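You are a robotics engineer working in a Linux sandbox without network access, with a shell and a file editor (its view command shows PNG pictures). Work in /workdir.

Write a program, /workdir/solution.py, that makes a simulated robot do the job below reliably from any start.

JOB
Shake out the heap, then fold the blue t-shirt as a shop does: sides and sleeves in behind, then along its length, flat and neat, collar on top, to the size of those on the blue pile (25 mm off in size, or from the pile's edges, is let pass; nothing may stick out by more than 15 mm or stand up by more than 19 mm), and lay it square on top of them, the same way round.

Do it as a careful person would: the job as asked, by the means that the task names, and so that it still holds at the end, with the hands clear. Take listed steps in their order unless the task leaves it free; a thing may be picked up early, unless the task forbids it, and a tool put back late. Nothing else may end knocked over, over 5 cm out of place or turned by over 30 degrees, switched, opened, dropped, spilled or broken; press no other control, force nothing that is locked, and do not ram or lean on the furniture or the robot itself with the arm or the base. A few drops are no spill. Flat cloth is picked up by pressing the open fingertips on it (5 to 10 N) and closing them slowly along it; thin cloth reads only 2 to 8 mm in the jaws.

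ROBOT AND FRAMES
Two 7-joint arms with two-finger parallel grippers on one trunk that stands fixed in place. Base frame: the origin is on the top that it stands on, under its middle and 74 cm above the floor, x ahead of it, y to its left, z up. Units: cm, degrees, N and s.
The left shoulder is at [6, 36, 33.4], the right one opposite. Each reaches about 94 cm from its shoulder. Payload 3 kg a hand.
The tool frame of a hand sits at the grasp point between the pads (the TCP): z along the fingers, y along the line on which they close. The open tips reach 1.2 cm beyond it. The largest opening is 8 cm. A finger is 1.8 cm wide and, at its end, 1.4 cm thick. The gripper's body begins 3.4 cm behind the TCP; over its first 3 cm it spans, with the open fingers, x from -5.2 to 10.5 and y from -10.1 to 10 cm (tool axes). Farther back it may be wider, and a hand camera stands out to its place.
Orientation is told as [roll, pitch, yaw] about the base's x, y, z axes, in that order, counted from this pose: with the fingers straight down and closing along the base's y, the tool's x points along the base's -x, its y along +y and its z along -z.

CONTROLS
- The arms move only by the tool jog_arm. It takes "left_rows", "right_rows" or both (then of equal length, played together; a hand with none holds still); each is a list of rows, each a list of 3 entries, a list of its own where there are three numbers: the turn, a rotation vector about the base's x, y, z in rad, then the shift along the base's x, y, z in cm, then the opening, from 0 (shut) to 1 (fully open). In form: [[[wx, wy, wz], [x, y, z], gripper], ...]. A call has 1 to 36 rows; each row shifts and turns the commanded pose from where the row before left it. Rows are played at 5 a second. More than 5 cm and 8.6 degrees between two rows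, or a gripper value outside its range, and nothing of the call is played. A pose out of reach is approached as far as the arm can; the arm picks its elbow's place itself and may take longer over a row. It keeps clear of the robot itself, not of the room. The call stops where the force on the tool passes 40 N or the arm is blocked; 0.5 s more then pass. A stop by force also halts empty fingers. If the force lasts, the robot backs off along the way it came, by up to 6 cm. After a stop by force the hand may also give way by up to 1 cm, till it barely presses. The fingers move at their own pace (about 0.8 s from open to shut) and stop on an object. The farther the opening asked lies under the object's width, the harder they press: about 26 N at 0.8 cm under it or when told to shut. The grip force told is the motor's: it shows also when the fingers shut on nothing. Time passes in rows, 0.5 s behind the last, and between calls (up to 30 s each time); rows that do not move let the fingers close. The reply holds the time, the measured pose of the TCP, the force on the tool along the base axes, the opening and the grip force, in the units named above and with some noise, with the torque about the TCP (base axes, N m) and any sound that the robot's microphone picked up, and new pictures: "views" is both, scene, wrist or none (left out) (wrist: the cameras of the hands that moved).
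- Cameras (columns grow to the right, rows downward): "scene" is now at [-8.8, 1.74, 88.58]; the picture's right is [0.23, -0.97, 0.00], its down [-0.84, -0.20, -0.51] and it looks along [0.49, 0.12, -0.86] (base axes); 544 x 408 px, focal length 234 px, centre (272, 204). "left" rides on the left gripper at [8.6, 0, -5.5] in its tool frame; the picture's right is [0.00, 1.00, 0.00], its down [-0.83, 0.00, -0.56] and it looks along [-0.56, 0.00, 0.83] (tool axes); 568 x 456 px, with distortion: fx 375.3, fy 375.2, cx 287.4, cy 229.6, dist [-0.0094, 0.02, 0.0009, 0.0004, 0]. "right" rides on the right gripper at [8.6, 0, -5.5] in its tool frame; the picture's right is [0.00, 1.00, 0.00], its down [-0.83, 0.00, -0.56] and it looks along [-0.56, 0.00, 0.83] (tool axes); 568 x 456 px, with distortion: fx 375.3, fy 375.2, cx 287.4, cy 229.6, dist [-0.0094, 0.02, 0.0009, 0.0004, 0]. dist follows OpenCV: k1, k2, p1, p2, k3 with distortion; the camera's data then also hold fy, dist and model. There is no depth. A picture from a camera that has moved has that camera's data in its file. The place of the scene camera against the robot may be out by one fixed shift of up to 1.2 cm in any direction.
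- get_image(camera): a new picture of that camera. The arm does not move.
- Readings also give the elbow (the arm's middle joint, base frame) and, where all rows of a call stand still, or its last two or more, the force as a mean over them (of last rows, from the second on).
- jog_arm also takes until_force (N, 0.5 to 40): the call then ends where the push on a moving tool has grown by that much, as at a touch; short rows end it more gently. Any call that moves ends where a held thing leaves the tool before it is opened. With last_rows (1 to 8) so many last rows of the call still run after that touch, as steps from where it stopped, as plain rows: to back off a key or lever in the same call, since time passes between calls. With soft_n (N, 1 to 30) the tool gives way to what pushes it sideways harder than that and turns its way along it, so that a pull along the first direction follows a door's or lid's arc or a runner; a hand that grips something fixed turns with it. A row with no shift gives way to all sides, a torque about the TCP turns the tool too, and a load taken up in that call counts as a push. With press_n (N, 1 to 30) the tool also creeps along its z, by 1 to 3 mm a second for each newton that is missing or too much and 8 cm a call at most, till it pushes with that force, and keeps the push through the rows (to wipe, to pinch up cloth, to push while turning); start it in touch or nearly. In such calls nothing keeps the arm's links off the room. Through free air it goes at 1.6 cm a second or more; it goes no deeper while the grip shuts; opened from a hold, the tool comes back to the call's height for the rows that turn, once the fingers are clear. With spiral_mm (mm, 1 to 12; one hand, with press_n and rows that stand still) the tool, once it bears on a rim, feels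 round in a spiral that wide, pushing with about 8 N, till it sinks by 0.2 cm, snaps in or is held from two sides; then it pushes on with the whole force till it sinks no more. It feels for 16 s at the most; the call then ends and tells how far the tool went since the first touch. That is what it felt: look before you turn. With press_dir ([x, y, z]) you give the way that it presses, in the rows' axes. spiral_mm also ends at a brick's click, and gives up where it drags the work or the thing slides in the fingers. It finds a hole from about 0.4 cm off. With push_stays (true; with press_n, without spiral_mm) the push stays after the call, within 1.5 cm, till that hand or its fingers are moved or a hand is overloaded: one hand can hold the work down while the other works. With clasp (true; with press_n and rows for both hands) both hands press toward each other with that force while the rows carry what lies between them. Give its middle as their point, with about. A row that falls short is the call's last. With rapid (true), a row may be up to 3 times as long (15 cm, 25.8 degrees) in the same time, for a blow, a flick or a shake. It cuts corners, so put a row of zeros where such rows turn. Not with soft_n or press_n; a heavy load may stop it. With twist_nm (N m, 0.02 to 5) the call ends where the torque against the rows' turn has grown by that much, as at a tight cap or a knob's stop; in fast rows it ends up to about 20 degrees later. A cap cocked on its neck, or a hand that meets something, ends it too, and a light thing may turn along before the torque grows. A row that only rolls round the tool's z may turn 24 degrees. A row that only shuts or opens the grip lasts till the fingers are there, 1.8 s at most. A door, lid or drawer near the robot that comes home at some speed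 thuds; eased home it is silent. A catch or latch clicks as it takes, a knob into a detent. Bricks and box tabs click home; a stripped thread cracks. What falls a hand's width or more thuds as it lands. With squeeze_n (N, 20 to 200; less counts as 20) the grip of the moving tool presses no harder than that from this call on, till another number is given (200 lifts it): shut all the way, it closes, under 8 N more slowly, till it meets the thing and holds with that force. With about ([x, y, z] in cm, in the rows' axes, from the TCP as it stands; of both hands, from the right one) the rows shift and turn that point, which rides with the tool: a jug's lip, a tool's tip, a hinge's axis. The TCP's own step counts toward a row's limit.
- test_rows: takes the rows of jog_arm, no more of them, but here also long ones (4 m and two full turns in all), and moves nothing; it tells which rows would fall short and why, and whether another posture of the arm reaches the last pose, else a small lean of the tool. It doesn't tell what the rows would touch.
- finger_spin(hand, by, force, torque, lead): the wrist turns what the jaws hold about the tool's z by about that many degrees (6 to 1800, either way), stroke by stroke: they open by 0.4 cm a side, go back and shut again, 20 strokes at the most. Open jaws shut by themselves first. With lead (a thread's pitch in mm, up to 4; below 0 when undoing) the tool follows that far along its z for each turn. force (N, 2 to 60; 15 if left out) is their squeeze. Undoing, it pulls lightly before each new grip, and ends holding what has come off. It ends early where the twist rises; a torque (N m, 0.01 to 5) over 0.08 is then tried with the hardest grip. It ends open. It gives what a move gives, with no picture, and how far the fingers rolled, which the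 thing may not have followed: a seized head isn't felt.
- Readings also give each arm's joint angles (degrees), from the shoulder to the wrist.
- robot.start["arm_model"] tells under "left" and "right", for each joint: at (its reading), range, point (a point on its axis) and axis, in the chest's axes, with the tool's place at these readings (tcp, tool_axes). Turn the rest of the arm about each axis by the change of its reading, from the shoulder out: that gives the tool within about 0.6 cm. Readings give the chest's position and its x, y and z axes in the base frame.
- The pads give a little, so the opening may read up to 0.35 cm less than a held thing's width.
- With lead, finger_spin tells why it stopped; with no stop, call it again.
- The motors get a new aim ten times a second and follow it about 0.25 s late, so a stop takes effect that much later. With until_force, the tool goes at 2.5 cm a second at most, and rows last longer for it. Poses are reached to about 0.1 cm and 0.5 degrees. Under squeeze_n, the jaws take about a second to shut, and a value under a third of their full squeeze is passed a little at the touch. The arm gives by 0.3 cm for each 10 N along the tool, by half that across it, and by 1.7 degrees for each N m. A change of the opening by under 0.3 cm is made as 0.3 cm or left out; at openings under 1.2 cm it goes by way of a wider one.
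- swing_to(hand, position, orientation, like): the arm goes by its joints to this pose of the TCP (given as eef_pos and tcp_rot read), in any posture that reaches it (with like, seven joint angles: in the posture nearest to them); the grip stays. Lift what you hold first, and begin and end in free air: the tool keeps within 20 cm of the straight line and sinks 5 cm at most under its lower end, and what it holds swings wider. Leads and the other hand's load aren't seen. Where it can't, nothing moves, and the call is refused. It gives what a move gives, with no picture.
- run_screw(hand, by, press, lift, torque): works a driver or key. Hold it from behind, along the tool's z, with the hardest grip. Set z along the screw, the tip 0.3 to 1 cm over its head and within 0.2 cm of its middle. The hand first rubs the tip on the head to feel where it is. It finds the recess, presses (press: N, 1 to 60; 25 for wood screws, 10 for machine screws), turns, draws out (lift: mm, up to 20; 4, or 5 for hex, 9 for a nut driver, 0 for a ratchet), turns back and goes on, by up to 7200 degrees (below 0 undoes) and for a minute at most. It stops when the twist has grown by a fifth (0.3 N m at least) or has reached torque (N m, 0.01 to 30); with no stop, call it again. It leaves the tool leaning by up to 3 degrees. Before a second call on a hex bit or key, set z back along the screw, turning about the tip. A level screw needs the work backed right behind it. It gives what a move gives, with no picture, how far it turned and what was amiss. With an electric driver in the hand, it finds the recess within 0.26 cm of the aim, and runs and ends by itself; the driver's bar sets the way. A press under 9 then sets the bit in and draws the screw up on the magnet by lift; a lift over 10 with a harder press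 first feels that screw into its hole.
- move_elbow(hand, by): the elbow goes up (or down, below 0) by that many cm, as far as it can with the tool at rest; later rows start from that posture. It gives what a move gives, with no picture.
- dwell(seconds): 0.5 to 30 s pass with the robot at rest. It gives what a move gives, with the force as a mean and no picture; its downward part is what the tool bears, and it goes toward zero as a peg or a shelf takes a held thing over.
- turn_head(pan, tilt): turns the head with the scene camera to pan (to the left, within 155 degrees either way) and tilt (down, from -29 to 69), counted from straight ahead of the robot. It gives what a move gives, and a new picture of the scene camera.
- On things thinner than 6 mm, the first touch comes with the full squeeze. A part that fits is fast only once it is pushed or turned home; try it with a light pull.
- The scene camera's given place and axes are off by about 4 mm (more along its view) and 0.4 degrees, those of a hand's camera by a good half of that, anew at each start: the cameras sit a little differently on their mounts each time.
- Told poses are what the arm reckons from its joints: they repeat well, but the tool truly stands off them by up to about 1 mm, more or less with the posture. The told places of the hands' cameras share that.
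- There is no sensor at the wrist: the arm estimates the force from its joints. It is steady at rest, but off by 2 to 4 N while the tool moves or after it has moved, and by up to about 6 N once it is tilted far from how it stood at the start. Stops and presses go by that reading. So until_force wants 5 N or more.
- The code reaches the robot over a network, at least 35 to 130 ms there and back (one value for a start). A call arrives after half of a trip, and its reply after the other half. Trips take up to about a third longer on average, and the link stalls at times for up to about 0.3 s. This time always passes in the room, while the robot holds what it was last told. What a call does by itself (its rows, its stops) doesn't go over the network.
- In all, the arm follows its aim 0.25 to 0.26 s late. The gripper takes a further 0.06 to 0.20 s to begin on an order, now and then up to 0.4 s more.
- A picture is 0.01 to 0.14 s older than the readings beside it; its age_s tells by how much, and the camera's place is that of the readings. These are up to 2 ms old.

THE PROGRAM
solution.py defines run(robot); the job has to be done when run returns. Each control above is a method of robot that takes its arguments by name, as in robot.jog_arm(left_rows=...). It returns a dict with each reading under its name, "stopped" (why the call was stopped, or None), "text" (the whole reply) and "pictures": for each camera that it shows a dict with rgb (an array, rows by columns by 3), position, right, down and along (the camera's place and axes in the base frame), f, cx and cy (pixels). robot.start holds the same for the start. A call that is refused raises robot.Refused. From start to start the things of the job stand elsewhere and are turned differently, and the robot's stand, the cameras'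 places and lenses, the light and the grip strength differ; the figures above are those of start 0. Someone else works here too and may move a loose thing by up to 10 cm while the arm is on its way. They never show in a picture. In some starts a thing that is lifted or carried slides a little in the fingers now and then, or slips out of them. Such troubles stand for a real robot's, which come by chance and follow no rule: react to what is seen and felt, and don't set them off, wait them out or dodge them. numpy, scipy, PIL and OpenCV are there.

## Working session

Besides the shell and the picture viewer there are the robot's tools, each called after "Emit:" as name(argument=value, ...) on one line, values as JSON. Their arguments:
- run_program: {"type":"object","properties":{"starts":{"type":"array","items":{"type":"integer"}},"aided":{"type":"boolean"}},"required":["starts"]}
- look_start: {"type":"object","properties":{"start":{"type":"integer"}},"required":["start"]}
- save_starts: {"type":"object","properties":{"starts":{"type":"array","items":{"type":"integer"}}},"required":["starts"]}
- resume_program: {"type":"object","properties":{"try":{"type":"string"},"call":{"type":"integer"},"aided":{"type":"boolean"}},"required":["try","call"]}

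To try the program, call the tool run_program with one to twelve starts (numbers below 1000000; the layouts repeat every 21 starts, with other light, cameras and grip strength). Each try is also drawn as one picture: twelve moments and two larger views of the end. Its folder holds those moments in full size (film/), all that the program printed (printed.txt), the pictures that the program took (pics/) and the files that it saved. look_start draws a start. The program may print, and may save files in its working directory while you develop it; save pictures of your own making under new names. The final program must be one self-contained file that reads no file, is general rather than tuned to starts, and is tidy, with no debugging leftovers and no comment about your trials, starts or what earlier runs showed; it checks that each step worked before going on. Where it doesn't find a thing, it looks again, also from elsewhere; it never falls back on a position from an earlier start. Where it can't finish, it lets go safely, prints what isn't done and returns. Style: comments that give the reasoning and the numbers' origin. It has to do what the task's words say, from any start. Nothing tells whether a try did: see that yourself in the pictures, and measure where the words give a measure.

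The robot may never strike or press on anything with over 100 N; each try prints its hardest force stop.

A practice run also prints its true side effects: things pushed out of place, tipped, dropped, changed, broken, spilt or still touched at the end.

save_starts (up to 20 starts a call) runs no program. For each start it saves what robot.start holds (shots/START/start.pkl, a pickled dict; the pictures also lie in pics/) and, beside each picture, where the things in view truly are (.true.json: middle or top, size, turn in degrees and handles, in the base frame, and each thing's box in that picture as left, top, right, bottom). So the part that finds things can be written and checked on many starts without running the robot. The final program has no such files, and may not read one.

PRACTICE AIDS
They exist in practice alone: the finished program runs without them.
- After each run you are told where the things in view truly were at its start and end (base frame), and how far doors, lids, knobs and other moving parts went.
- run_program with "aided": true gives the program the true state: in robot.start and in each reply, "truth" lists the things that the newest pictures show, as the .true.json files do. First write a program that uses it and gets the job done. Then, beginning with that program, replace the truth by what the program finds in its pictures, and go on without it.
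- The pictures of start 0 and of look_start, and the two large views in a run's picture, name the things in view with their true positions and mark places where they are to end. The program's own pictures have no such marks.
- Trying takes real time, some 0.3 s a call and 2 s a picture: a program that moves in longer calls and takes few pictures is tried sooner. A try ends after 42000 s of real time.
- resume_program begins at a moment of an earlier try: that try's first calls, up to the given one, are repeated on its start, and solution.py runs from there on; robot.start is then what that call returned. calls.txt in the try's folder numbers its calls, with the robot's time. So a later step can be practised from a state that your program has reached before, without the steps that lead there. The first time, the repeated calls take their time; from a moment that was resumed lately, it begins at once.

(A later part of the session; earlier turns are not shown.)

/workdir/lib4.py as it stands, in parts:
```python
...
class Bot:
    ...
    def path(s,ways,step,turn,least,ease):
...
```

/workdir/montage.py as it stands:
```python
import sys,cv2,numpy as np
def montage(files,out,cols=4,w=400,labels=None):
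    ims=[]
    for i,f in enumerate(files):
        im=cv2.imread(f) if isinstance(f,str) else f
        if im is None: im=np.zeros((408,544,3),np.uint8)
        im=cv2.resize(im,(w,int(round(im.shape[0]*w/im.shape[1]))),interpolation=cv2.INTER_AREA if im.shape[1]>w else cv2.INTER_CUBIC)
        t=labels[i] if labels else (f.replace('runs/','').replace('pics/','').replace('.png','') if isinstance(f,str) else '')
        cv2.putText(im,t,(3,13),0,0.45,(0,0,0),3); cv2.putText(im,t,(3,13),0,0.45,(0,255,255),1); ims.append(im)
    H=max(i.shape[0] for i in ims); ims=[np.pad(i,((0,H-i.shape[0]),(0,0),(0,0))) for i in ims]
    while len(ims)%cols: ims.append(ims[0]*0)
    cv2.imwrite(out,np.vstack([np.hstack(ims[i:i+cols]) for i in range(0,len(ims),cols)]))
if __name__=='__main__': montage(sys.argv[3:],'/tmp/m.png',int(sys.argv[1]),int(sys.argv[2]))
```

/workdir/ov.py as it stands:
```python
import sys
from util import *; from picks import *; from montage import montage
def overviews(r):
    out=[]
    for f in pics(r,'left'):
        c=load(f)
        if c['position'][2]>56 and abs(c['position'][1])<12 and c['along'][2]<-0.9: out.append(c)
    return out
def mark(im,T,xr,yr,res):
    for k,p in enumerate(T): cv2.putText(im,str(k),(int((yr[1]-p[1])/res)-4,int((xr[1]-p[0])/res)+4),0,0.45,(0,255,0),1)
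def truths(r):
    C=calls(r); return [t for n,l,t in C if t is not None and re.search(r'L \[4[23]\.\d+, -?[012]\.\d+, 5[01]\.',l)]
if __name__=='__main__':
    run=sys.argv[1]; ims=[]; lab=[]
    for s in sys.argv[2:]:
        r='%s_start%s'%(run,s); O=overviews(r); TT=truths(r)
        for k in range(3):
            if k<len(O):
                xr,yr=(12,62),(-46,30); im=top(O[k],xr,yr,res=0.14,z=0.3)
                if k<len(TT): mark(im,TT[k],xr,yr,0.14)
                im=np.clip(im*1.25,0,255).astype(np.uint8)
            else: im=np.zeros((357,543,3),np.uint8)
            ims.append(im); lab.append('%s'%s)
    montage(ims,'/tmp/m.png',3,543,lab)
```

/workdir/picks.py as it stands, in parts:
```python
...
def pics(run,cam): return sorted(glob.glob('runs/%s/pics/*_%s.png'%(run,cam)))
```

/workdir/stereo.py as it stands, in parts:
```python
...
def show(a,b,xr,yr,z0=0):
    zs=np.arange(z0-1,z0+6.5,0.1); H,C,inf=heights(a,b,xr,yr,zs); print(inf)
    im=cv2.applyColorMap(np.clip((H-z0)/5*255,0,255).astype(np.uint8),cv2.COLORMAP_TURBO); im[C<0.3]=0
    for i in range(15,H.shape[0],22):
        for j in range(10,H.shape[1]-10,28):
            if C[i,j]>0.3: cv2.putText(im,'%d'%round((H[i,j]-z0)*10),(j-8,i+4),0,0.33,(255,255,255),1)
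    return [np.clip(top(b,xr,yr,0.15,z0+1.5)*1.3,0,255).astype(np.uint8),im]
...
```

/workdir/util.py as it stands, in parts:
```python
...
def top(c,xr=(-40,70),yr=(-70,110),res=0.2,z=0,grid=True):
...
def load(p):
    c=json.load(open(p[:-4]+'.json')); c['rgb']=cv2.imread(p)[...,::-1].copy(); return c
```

View /workdir/runs/016_start3/film.png

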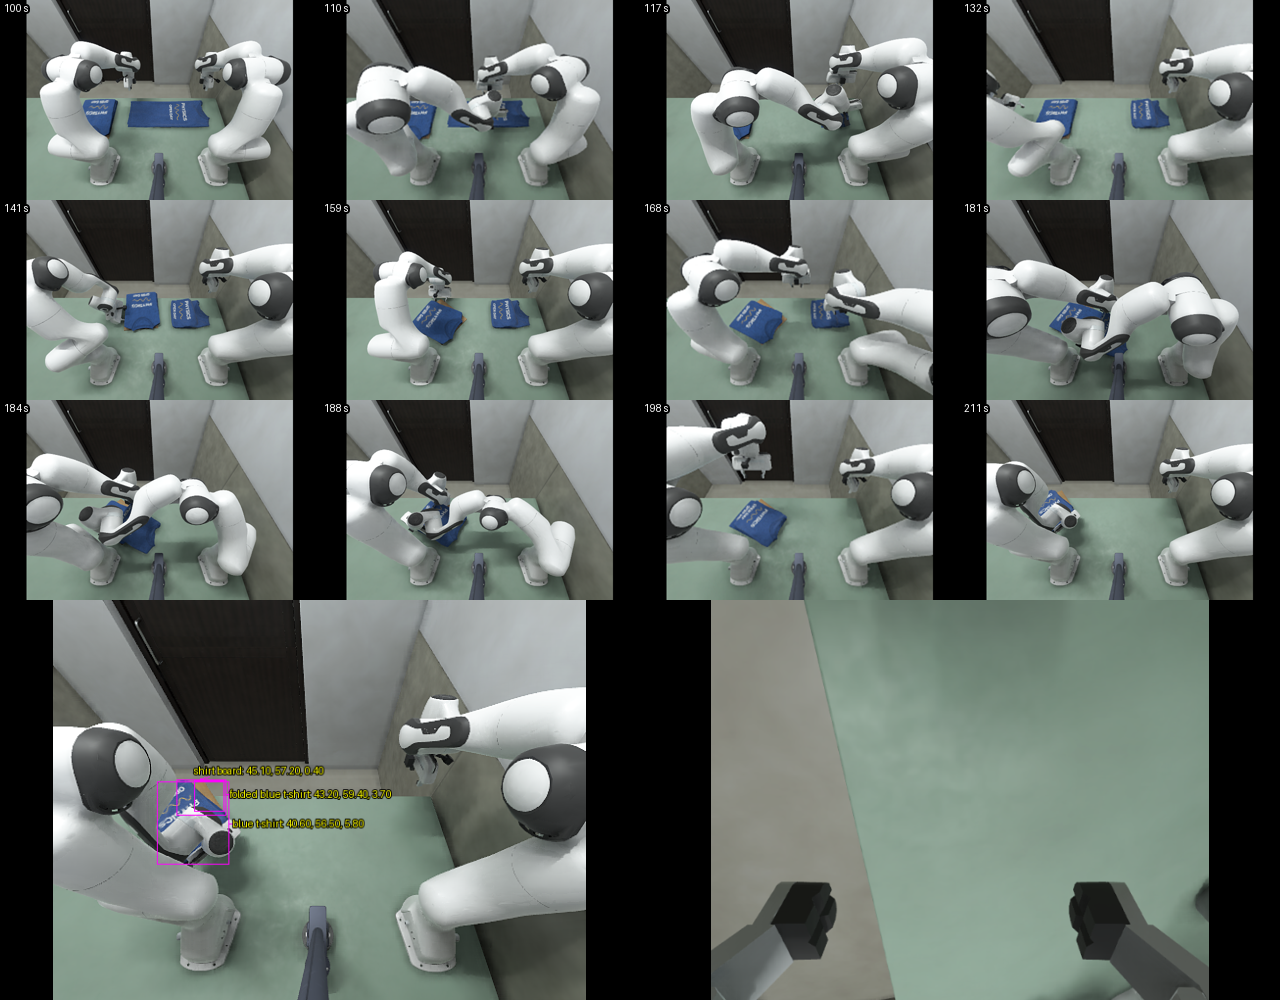

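```bash
cd /workdir && P=runs/016_start3/pics; python3 montage.py 3 568 $P/074_left.png $P/081_left.png $P/088_left.png $P/107_left.png $P/109_left.png $P/112_scene.png
```

```text
(no output)
```

View /tmp/m.png

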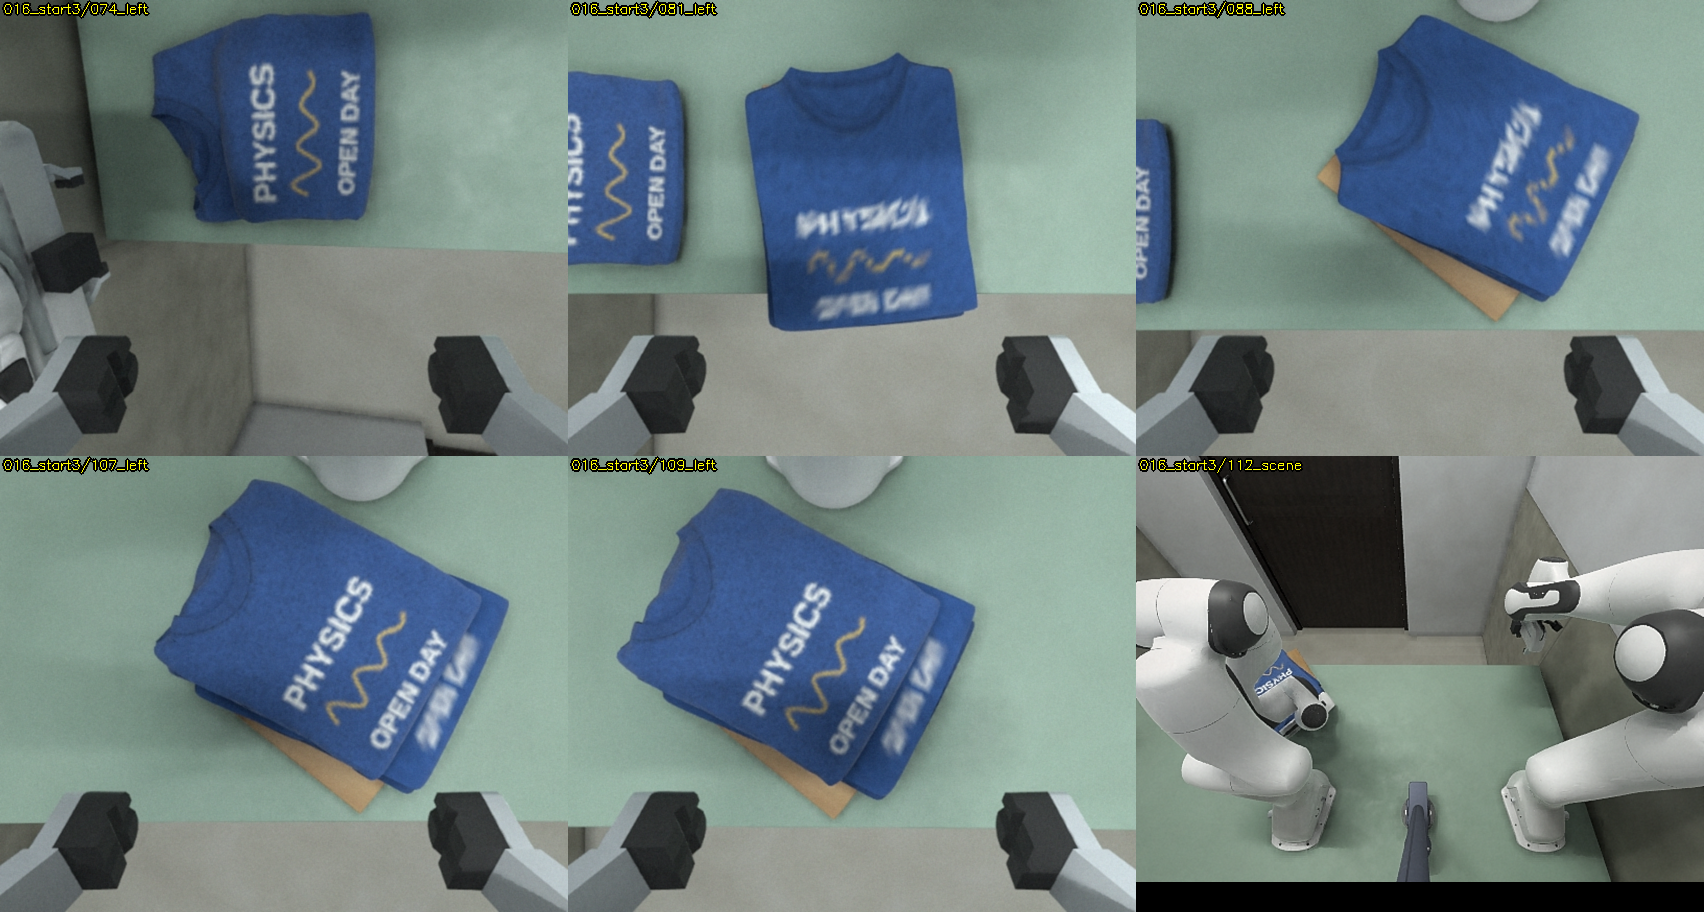

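```bash
cd /workdir && tail -20 runs/016_start3/calls.txt | cut -c1-260; cat stereo.py; cat pk.py
```

```text
69 169.1 s jog_arm
70 170.7 s jog_arm
71 171.9 s jog_arm
72 177.6 s jog_arm
73 181.0 s jog_arm
74 184.2 s jog_arm
75 185.1 s jog_arm
76 186.4 s jog_arm
77 187.6 s jog_arm
78 190.4 s jog_arm
79 191.9 s jog_arm
80 193.9 s swing_to
81 196.9 s jog_arm
82 198.1 s jog_arm
83 199.2 s jog_arm
84 201.8 s jog_arm
85 203.7 s jog_arm
86 209.6 s jog_arm
87 210.4 s jog_arm
88 211.3 s jog_arm
import sys
from util import *; from montage import montage
from scipy import ndimage as ndi
def plane(c,X,Y,z,g):
    uv=project(c,np.stack([X,Y,X*0+z],-1)).astype(np.float32)
    return cv2.remap(g,uv[...,0],uv[...,1],cv2.INTER_LINEAR)
def band(c):
    g=np.log(c['rgb'].astype(np.float32).sum(2)+20)
    d=cv2.GaussianBlur(g,(0,0),1.0)-cv2.GaussianBlur(g,(0,0),4)
    return np.tanh(d/0.02).astype(np.float32)
def heights(a,b,xr,yr,zs,res=0.15,win=1.0):
    X,Y=np.meshgrid(np.arange(xr[1],xr[0],-res),np.arange(yr[1],yr[0],-res),indexing='ij')
    ga,gb=band(a),band(b); S=lambda v:cv2.GaussianBlur(v,(0,0),win/res)
    best=None
    for dx in (-0.3,-0.15,0,0.15,0.3):
        C=[]
        for z in zs:
            A,B=plane(a,X,Y,z,ga),plane(b,X+dx,Y,z,gb)
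            C.append(S(A*B)/np.sqrt(S(A*A)*S(B*B)+1e-6))
        C=np.array(C); sc=C.max(0).mean()
        if best is None or sc>best[0]: best=(sc,dx,C)
    C=best[2]; return zs[C.argmax(0)],C.max(0),best[:2]
def show(a,b,xr,yr,z0=0):
    zs=np.arange(z0-1,z0+6.5,0.1); H,C,inf=heights(a,b,xr,yr,zs); print(inf)
    im=cv2.applyColorMap(np.clip((H-z0)/5*255,0,255).astype(np.uint8),cv2.COLORMAP_TURBO); im[C<0.3]=0
    for i in range(15,H.shape[0],22):
        for j in range(10,H.shape[1]-10,28):
            if C[i,j]>0.3: cv2.putText(im,'%d'%round((H[i,j]-z0)*10),(j-8,i+4),0,0.33,(255,255,255),1)
    return [np.clip(top(b,xr,yr,0.15,z0+1.5)*1.3,0,255).astype(np.uint8),im]
if __name__=='__main__':
    r='runs/015_start3/pics/%03d_left.png'
    ims=show(load(r%60),load(r%61),(22,58),(-45,15))+show(load(r%62),load(r%63),(22,58),(-25,35))+show(load(r%77),load(r%79),(22,58),(-10,50))
    montage(ims,'/tmp/m.png',2,800)
import sys
from util import *; from picks import *; from montage import montage
run=sys.argv[1]; ims=[]; lab=[]
for s in sys.argv[2:]:
    r='%s_start%s'%(run,s); c=load(pics(r,'left')[-1])
    im=top(c,(12,62),(18,68),res=0.1,z=6.0); ims.append(np.clip(im*1.3,0,255).astype(np.uint8)); lab.append(s)
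montage(ims,'/tmp/m.png',3,500,lab)
```

```bash
cd /workdir && cat > /tmp/s1.py <<'E'
import sys; sys.path.insert(0,'/workdir')
from stereo import *
r='runs/016_start3/pics/%03d_left.png'
ims=show(load(r%107),load(r%109),(8,60),(5,60),3.7)
im=top(load(r%109),(8,60),(5,60),0.1,6.5)
def px(p): return (int((60-p[1])/0.1),int((60-p[0])/0.1))
c=np.array([32.7,32.7]); u=np.array([np.cos(np.radians(65)),np.sin(np.radians(65))]); v=np.array([-u[1],u[0]])
cv2.polylines(im,[np.array([px(c+a*17.6*u+b*13.75*v) for a,b in((1,1),(1,-1),(-1,-1),(-1,1))])],True,(0,0,255),1)
for p in ((46.1,34.1),(25.5,45.2)): cv2.circle(im,px(p),4,(0,255,0),-1)
montage(ims+[np.clip(im*1.3,0,255).astype(np.uint8)],'/tmp/m.png',3,620)
E
python3 /tmp/s1.py
```

```text
(np.float32(0.47134146), 0.15)
```

View /tmp/m.png

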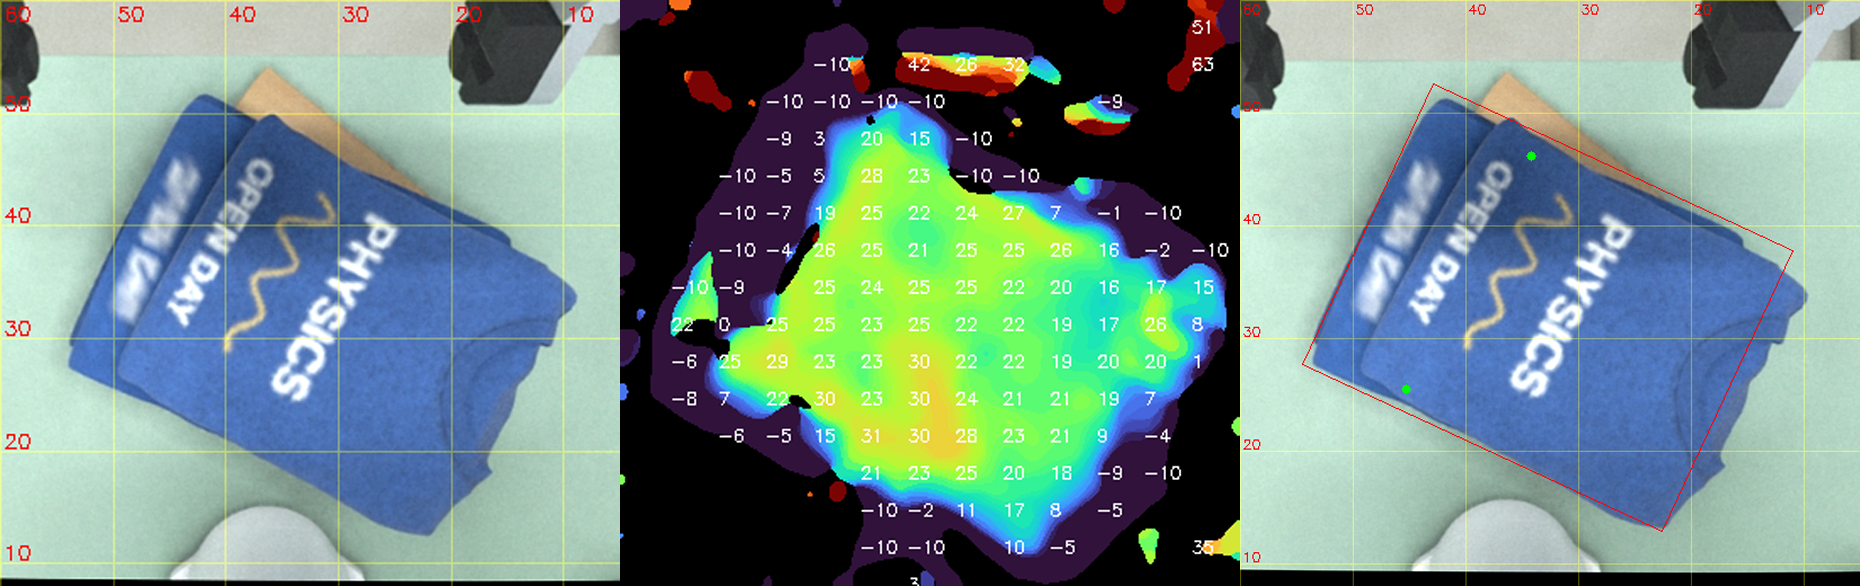

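```bash
cd /workdir && for k in 0 1 2 3 4 5 6 7 8 9 10 11; do echo "== $k"; grep -v "^     \[\|^pile\|^push\|^variant" runs/014_start$k/printed.txt | sed -E "s/'left'/L/; s/'right'/R/; s/, /,/g" | cut -c1-150 | awk '/^  held/{printf "%s\n",$0;next}{print}' | grep -v "^top\|^middle"; done | cut -c1-140 | head -230
```

```text
== 0
first [29.25 17.  ] 58
tail [46.25  2.5 ] -80
  held {L: (0,1.7),R: (2,2.1)} t 27.5
again: no room for the arm
  held {L: (0,1.7),R: (2,2.0)} t 45.8
hang diagonal span 78.2 print 0.000 [ 1  6 14 41 41 40 39 37 31 29] 41.0 34
regrasp right [17.   10.25] 57
  held {L: (0,1.6),R: (3,1.8)} t 63.1
  held {L: (0,1.6),R: (3,1.9)} t 72.3
hang side span 47.9 print 0.056 [41 37 39 42 45 48 50 52 61 60] 63.5 89
seam 49.8 line [ 35.81 -34.75] [39.75 16.75]
line pinch 0 0.32 0.43
line span 63.3 [-0.4,1.3,1.2] [-0.7,2.7,-2.4]
strip y -42.0 25.2 x [(30.0,51.5),(29.5,50.5),(28.25,49.75),(27.75,49.75),(28.0,50.0),(29.25,52.75),(29.25,50.25)] top [4.7]
== 1
first [53.25  2.75] 61
tail [39.75 -5.5 ] -93
  held {L: (3,0.2),R: (2,1.9)} t 28.4
  held {L: (3,0.3),R: (2,1.9)} t 38.9
hang sleeves span 63.2 print 0.040 [ 6 26 55 54 53 52 51 50 49 50] 55.5 24
regrasp left [32.75 11.5 ] -70
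  held {L: (0,1.5),R: (2,1.9)} t 52.2
again: no room for the arm
  held {L: (0,1.6),R: (2,1.9)} t 69.7
hang diagonal span 79.0 print 0.000 [ 2  8 16 40 43 42 41 37 31 22] 43.5 40
regrasp right [19.5  9. ] 59
  held {L: (0,1.6),R: (3,1.9)} t 84.0
  held {L: (0,1.6),R: (3,1.9)} t 94.5
hang side span 53.3 print 0.047 [ 1 12 42 45 46 47 49 50 70 56] 70.5 85
seam 55.2 line [ 35.76 -35.5 ] [45.25 16.25]
line pinch 1 0.59 0.44
line span 54.3 [0.7,-1.1,-0.9] [-0.8,3.4,0.2]
strip y -37.2 29.2 x [(31.5,57.5),(29.0,58.5),(27.25,57.5),(26.25,56.5),(25.25,55.75),(23.75,55.0),(22.75,56.75)] top [4.5]
FAILED no pile
== 2
first [29.   17.25] 62
tail [49.    3.25] -86
  held {L: (0,1.6),R: (2,2.0)} t 27.9
  held {L: (0,1.6),R: (2,2.0)} t 41.8
hang diagonal span 76.9 print 0.000 [ 1  7 15 36 43 42 41 39 34 31] 43.0 37
regrasp right [17.5  9.5] 54
  held {L: (0,1.6),R: (3,2.2)} t 58.6
again: empty hand
tail [ 48.  -20.5] 91
  held {L: (0,1.5),R: (2,1.6)} t 87.0
again: no room for the arm
again: no room for the arm
  held {L: (0,1.6),R: (2,1.5)} t 102.5
hang diagonal span 78.7 print 0.000 [ 0  7 14 21 26 26 26 22 17 11] 28.5 57
regrasp right [25.    8.25] 69
  held {L: (0,1.3),R: (1,3.0)} t 119.7
FAILED not spread
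== 3
first [29.25 17.25] 59
tail [48.75  2.  ] -87
  held {L: (0,1.6),R: (2,2.1)} t 28.0
  held {L: (0,1.7),R: (2,2.1)} t 37.6
hang diagonal span 67.1 print 0.000 [ 5 15 23 49 49 49 49 47 45 36] 49.5 51
regrasp right [20.   8.5] 62
  held {L: (0,1.7),R: (3,1.7)} t 50.9
  held {L: (0,1.7),R: (3,1.7)} t 63.5
hang side span 55.0 print 0.043 [40 41 43 46 47 49 52 67 64 54] 68.0 77
seam 52.0 line [ 35.81 -35.  ] [42.   23.25]
line pinch 3 0.52 0.85
line span 63.2 [0.0,-2.6,-2.5] [1.7,0.8,-0.2]
strip y -42.0 26.2 x [(28.25,53.5),(28.0,53.25),(27.75,52.5),(28.0,52.5),(28.0,52.5),(28.0,52.5),(28.25,52.5)] top [3.4]
== 4
first [29.5  17.25] 59
tail [47.75  3.  ] -86
  held {L: (0,2.2),R: (2,2.1)} t 32.4
  held {L: (0,2.2),R: (2,2.1)} t 47.4
hang diagonal span 73.6 print 0.000 [ 2  9 18 43 43 42 41 39 33 30] 43.5 34
regrasp right [17.   10.25] 53
  held {L: (0,2.3),R: (3,2.3)} t 64.1
  held {L: (0,2.2),R: (3,2.2)} t 79.7
hang side span 53.2 print 0.037 [15 37 41 43 44 44 45 49 63 53] 64.5 87
seam 52.2 line [ 41.9  -34.75] [42.25 20.5 ]
line pinch 0 0.38 0.36
line span 63.2 [-0.4,-0.8,-0.5] [-0.5,-0.7,1.1]
strip y -43.0 25.0 x [(31.25,52.25),(26.5,52.25),(26.0,51.5),(26.0,51.5),(26.25,51.25),(27.5,51.5),(29.25,51.75)] top [4.6]
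== 5
first [29.75 17.75] 55
tail [47.75  2.  ] -82
  held {L: (0,2.7),R: (2,1.2)} t 26.5
  held {L: (0,2.7),R: (2,1.2)} t 41.1
hang diagonal span 76.5 print 0.000 [ 1  8 16 43 42 40 39 37 31 30] 43.0 33
regrasp right [16.75 10.25] 58
  held {L: (0,2.6),R: (3,1.3)} t 57.9
  held {L: (0,2.6),R: (3,1.8)} t 76.6
hang side span 56.0 print 0.042 [ 2 40 41 42 45 48 51 56 59 60] 62.5 79
seam 56.0 line [ 41.88 -35.  ] [46.   21.25]
line pinch 1 0.4 0.4
line span 56.5 [-1.8,-1.3,0.3] [0.2,0.3,-0.4]
strip y -43.0 24.0 x [(29.0,56.0),(28.0,55.75),(27.25,55.25),(26.75,55.0),(26.5,55.25),(25.75,55.0),(24.25,56.0)] top [3.1]
== 6
first [53.75  2.75] 66
tail [49.5 -6. ] -105
  held {L: (0,2.5),R: (2,2.3)} t 29.8
again: no room for the arm
again: stopped in row 1 (right hand): the arm was blocked (hand on something outside); the commanded pose is now the measured one
again: no room for the arm
  held {L: (0,2.4),R: (2,2.2)} t 51.4
hang sleeve left span 78.5 print 0.000 [ 2  7 15 29 20 12 10  8  5  4] 29.5 34
regrasp right [25.    4.75] 42
  held {L: (0,2.4),R: (3,5.3)} t 66.2
  held {L: (0,2.5),R: (3,3.8)} t 80.8
hang other span 43.6 print 0.015 [ 5 27 48 48 49 50 49 49 51 58] 61.5 100
again: no room for the arm
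FAILED not spread
== 7
first [29.25 17.  ] 61
tail [47.25  1.25] -80
  held {L: (0,1.5),R: (2,2.1)} t 31.0
  held {L: (0,1.5),R: (2,2.0)} t 47.3
hang diagonal span 77.3 print 0.000 [ 2  8 16 42 42 40 39 38 31 23] 42.5 34
regrasp right [17.25 10.5 ] 52
  held {L: (0,1.4),R: (3,2.1)} t 61.6
  held {L: (0,1.4),R: (3,2.0)} t 78.2
hang side span 52.9 print 0.034 [ 2 38 39 42 44 46 49 52 66 53] 67.5 87
FAILED no room for the arm
== 8
first [29.5  17.75] 58
tail [46.25  1.75] -79
  held {L: (0,2.2),R: (2,1.5)} t 30.2
  held {L: (0,2.2),R: (2,1.5)} t 41.9
hang diagonal span 70.2 print 0.000 [ 3 11 20 47 47 47 47 45 43 33] 47.5 38
regrasp right [17.75  8.  ] 62
  held {L: (0,2.3),R: (3,1.4)} t 55.3
  held {L: (0,2.3),R: (3,1.4)} t 66.7
hang side span 54.5 print 0.042 [35 41 46 48 48 49 51 61 63 58] 64.0 81
seam 53.8 line [ 35.78 -36.75] [43.75 22.75]
line pinch 0 0.25 0.36
line span 63.4 [2.2,-1.3,3.0] [0.9,0.7,-0.9]
strip y -41.5 26.0 x [(28.25,52.0),(27.0,52.75),(26.75,52.0),(26.5,52.0),(27.75,51.75),(28.75,53.0),(30.25,52.0)] top [4.7]
== 9
first [53.25  2.5 ] 55
tail [40.5 -1. ] -80
  held {L: (3,1.1),R: (2,1.8)} t 31.4
  held {L: (3,1.1),R: (2,1.7)} t 42.7
hang sleeves span 68.3 print 0.053 [ 4  8 49 49 49 50 49 49 48  5] 51.0 28
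regrasp left [30.75 13.5 ] -67
  held {L: (0,1.8),R: (2,1.7)} t 57.4
again: no room for the arm
again: stopped in row 1 (right hand): the arm was blocked; the commanded pose is now the measured one
again: no room for the arm
  held {L: (0,1.7),R: (2,1.7)} t 77.5
hang diagonal span 78.5 print 0.000 [ 1  8 16 38 42 41 39 36 30 20] 43.0 36
regrasp right [19.5  8. ] 58
  held {L: (0,1.7),R: (3,1.4)} t 96.3
  held {L: (0,1.6),R: (3,1.3)} t 106.9
hang side span 53.2 print 0.057 [ 1  9 41 43 44 45 46 47 68 49] 68.5 84
seam 50.8 line [ 35.82 -35.75] [40.75 16.5 ]
line pinch 1 0.42 0.42
line span 55.4 [-0.4,-3.3,-0.5] [0.3,1.0,1.5]
strip y -40.2 27.2 x [(27.0,57.5),(24.75,56.5),(24.5,56.0),(23.5,55.75),(23.75,55.75),(24.5,55.25),(25.75,55.75)] top [3.9]
FAILED no pile
== 10
first [29.  17.5] 59
tail [46.    5.75] -76
  held {L: (0,1.3),R: (2,2.1)} t 32.0
again: no room for the arm
  held {L: (0,1.3),R: (2,2.1)} t 50.0
hang diagonal span 78.8 print 0.000 [ 3  9 18 44 43 41 40 38 31 23] 44.0 34
regrasp right [15.75 10.  ] 63
  held {L: (0,1.3),R: (3,1.9)} t 68.0
  held {L: (0,1.3),R: (3,1.9)} t 79.3
hang side span 58.4 print 0.039 [32 38 43 44 45 44 58 64 51 51] 64.5 75
seam 56.0 line [ 35.72 -34.5 ] [46.  21.5]
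FAILED empty hand
== 11
first [29.   17.25] 59
tail [50.5  4. ] -94
  held {L: (0,1.8),R: (2,2.1)} t 36.1
  held {L: (0,1.9),R: (2,2.1)} t 51.2
hang diagonal span 75.6 print 0.000 [ 1  9 18 44 44 43 42 40 35 33] 44.0 33
regrasp right [17. 10.] 58
  held {L: (0,1.8),R: (3,2.3)} t 65.7
  held {L: (0,1.9),R: (3,2.6)} t 77.0
hang side span 57.1 print 0.039 [ 0 39 40 42 43 44 47 67 51 52] 67.0 74
seam 53.2 line [ 35.84 -33.25] [43.25 23.  ]
line pinch 3 0.41 0.41
line span 63.1 [-0.1,-2.4,0.0] [0.0,1.7,-0.5]
strip y -42.5 26.5 x [(27.5,53.5),(27.25,54.0),(27.25,53.75),(28.0,53.5),(28.5,53.0),(29.0,52.5),(29.0,52.5)] top [4.6]
FAILED no pile
```

```bash
cd /workdir && cat ov2.py picks.py montage.py && python3 ov2.py 014 0 1 3 5 7 9 10 11
```

```text
import sys
from ov import *
run=sys.argv[1]; ims=[]; lab=[]
for s in sys.argv[2:]:
    r='%s_start%s'%(run,s); O=overviews(r); TT=truths(r)
    for k in range(2):
        if k<len(O):
            xr,yr=(12,62),(-46,30); im=top(O[k],xr,yr,res=0.16,z=0.3)
            if k<len(TT): mark(im,TT[k],xr,yr,0.16)
            im=np.clip(im*1.25,0,255).astype(np.uint8)
        else: im=np.zeros((313,475,3),np.uint8)
        ims.append(im); lab.append('%s'%s)
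montage(ims,'/tmp/m.png',4,475,lab)
import re,glob,json,sys
import numpy as np
def calls(run):
    """list of (n, line, truth or None)"""
    out=[]
    for l in open('runs/%s/log.txt'%run):
        m=re.match(r'(\d+) (\w+) t=',l)
        if m: out.append([int(m.group(1)),l,None])
        elif l.startswith('   truth') and out:
            a=re.findall(r'-?\d+\.\d+',l); out[-1][2]=np.array(a[:15],float).reshape(5,3)
    return out
def pics(run,cam): return sorted(glob.glob('runs/%s/pics/*_%s.png'%(run,cam)))
import sys,cv2,numpy as np
def montage(files,out,cols=4,w=400,labels=None):
    ims=[]
    for i,f in enumerate(files):
        im=cv2.imread(f) if isinstance(f,str) else f
        if im is None: im=np.zeros((408,544,3),np.uint8)
        im=cv2.resize(im,(w,int(round(im.shape[0]*w/im.shape[1]))),interpolation=cv2.INTER_AREA if im.shape[1]>w else cv2.INTER_CUBIC)
        t=labels[i] if labels else (f.replace('runs/','').replace('pics/','').replace('.png','') if isinstance(f,str) else '')
        cv2.putText(im,t,(3,13),0,0.45,(0,0,0),3); cv2.putText(im,t,(3,13),0,0.45,(0,255,255),1); ims.append(im)
    H=max(i.shape[0] for i in ims); ims=[np.pad(i,((0,H-i.shape[0]),(0,0),(0,0))) for i in ims]
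    while len(ims)%cols: ims.append(ims[0]*0)
    cv2.imwrite(out,np.vstack([np.hstack(ims[i:i+cols]) for i in range(0,len(ims),cols)]))
if __name__=='__main__': montage(sys.argv[3:],'/tmp/m.png',int(sys.argv[1]),int(sys.argv[2]))
```

View /tmp/m.png

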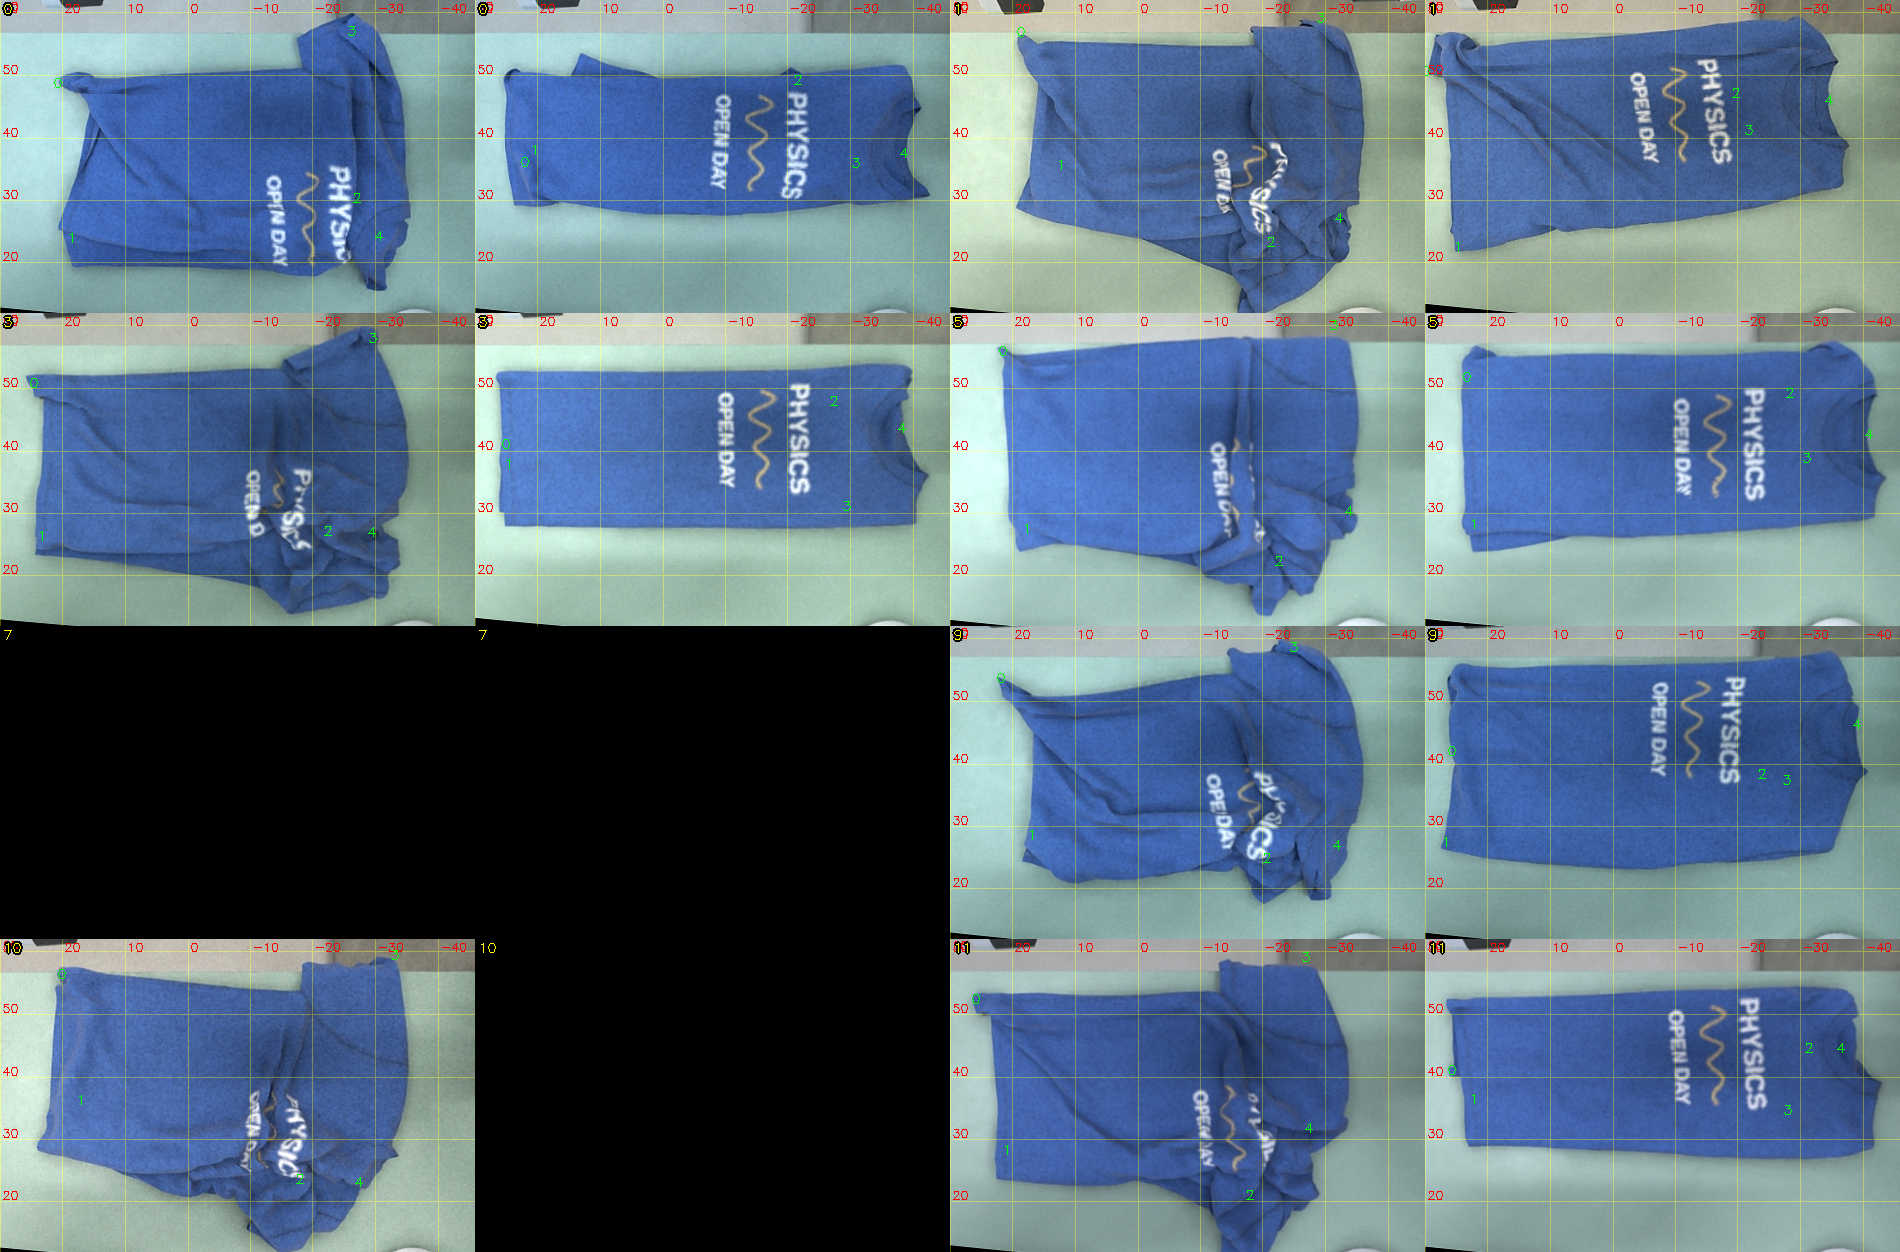

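```bash
cd /workdir && python3 - <<'E'
import cv2,numpy as np,sys
from picks import *; from montage import montage
ims=[];lab=[]
for s in (0,3,11,1):
    r='014_start%d'%s
    for f in pics(r,'scene')[1:10]:
        ims.append(cv2.imread(f)[0:300,90:460]); lab.append('%d %s'%(s,f[-13:-10]))
montage(ims,'/tmp/m2.png',9,222,lab)
E
```

```text
(no output)
```

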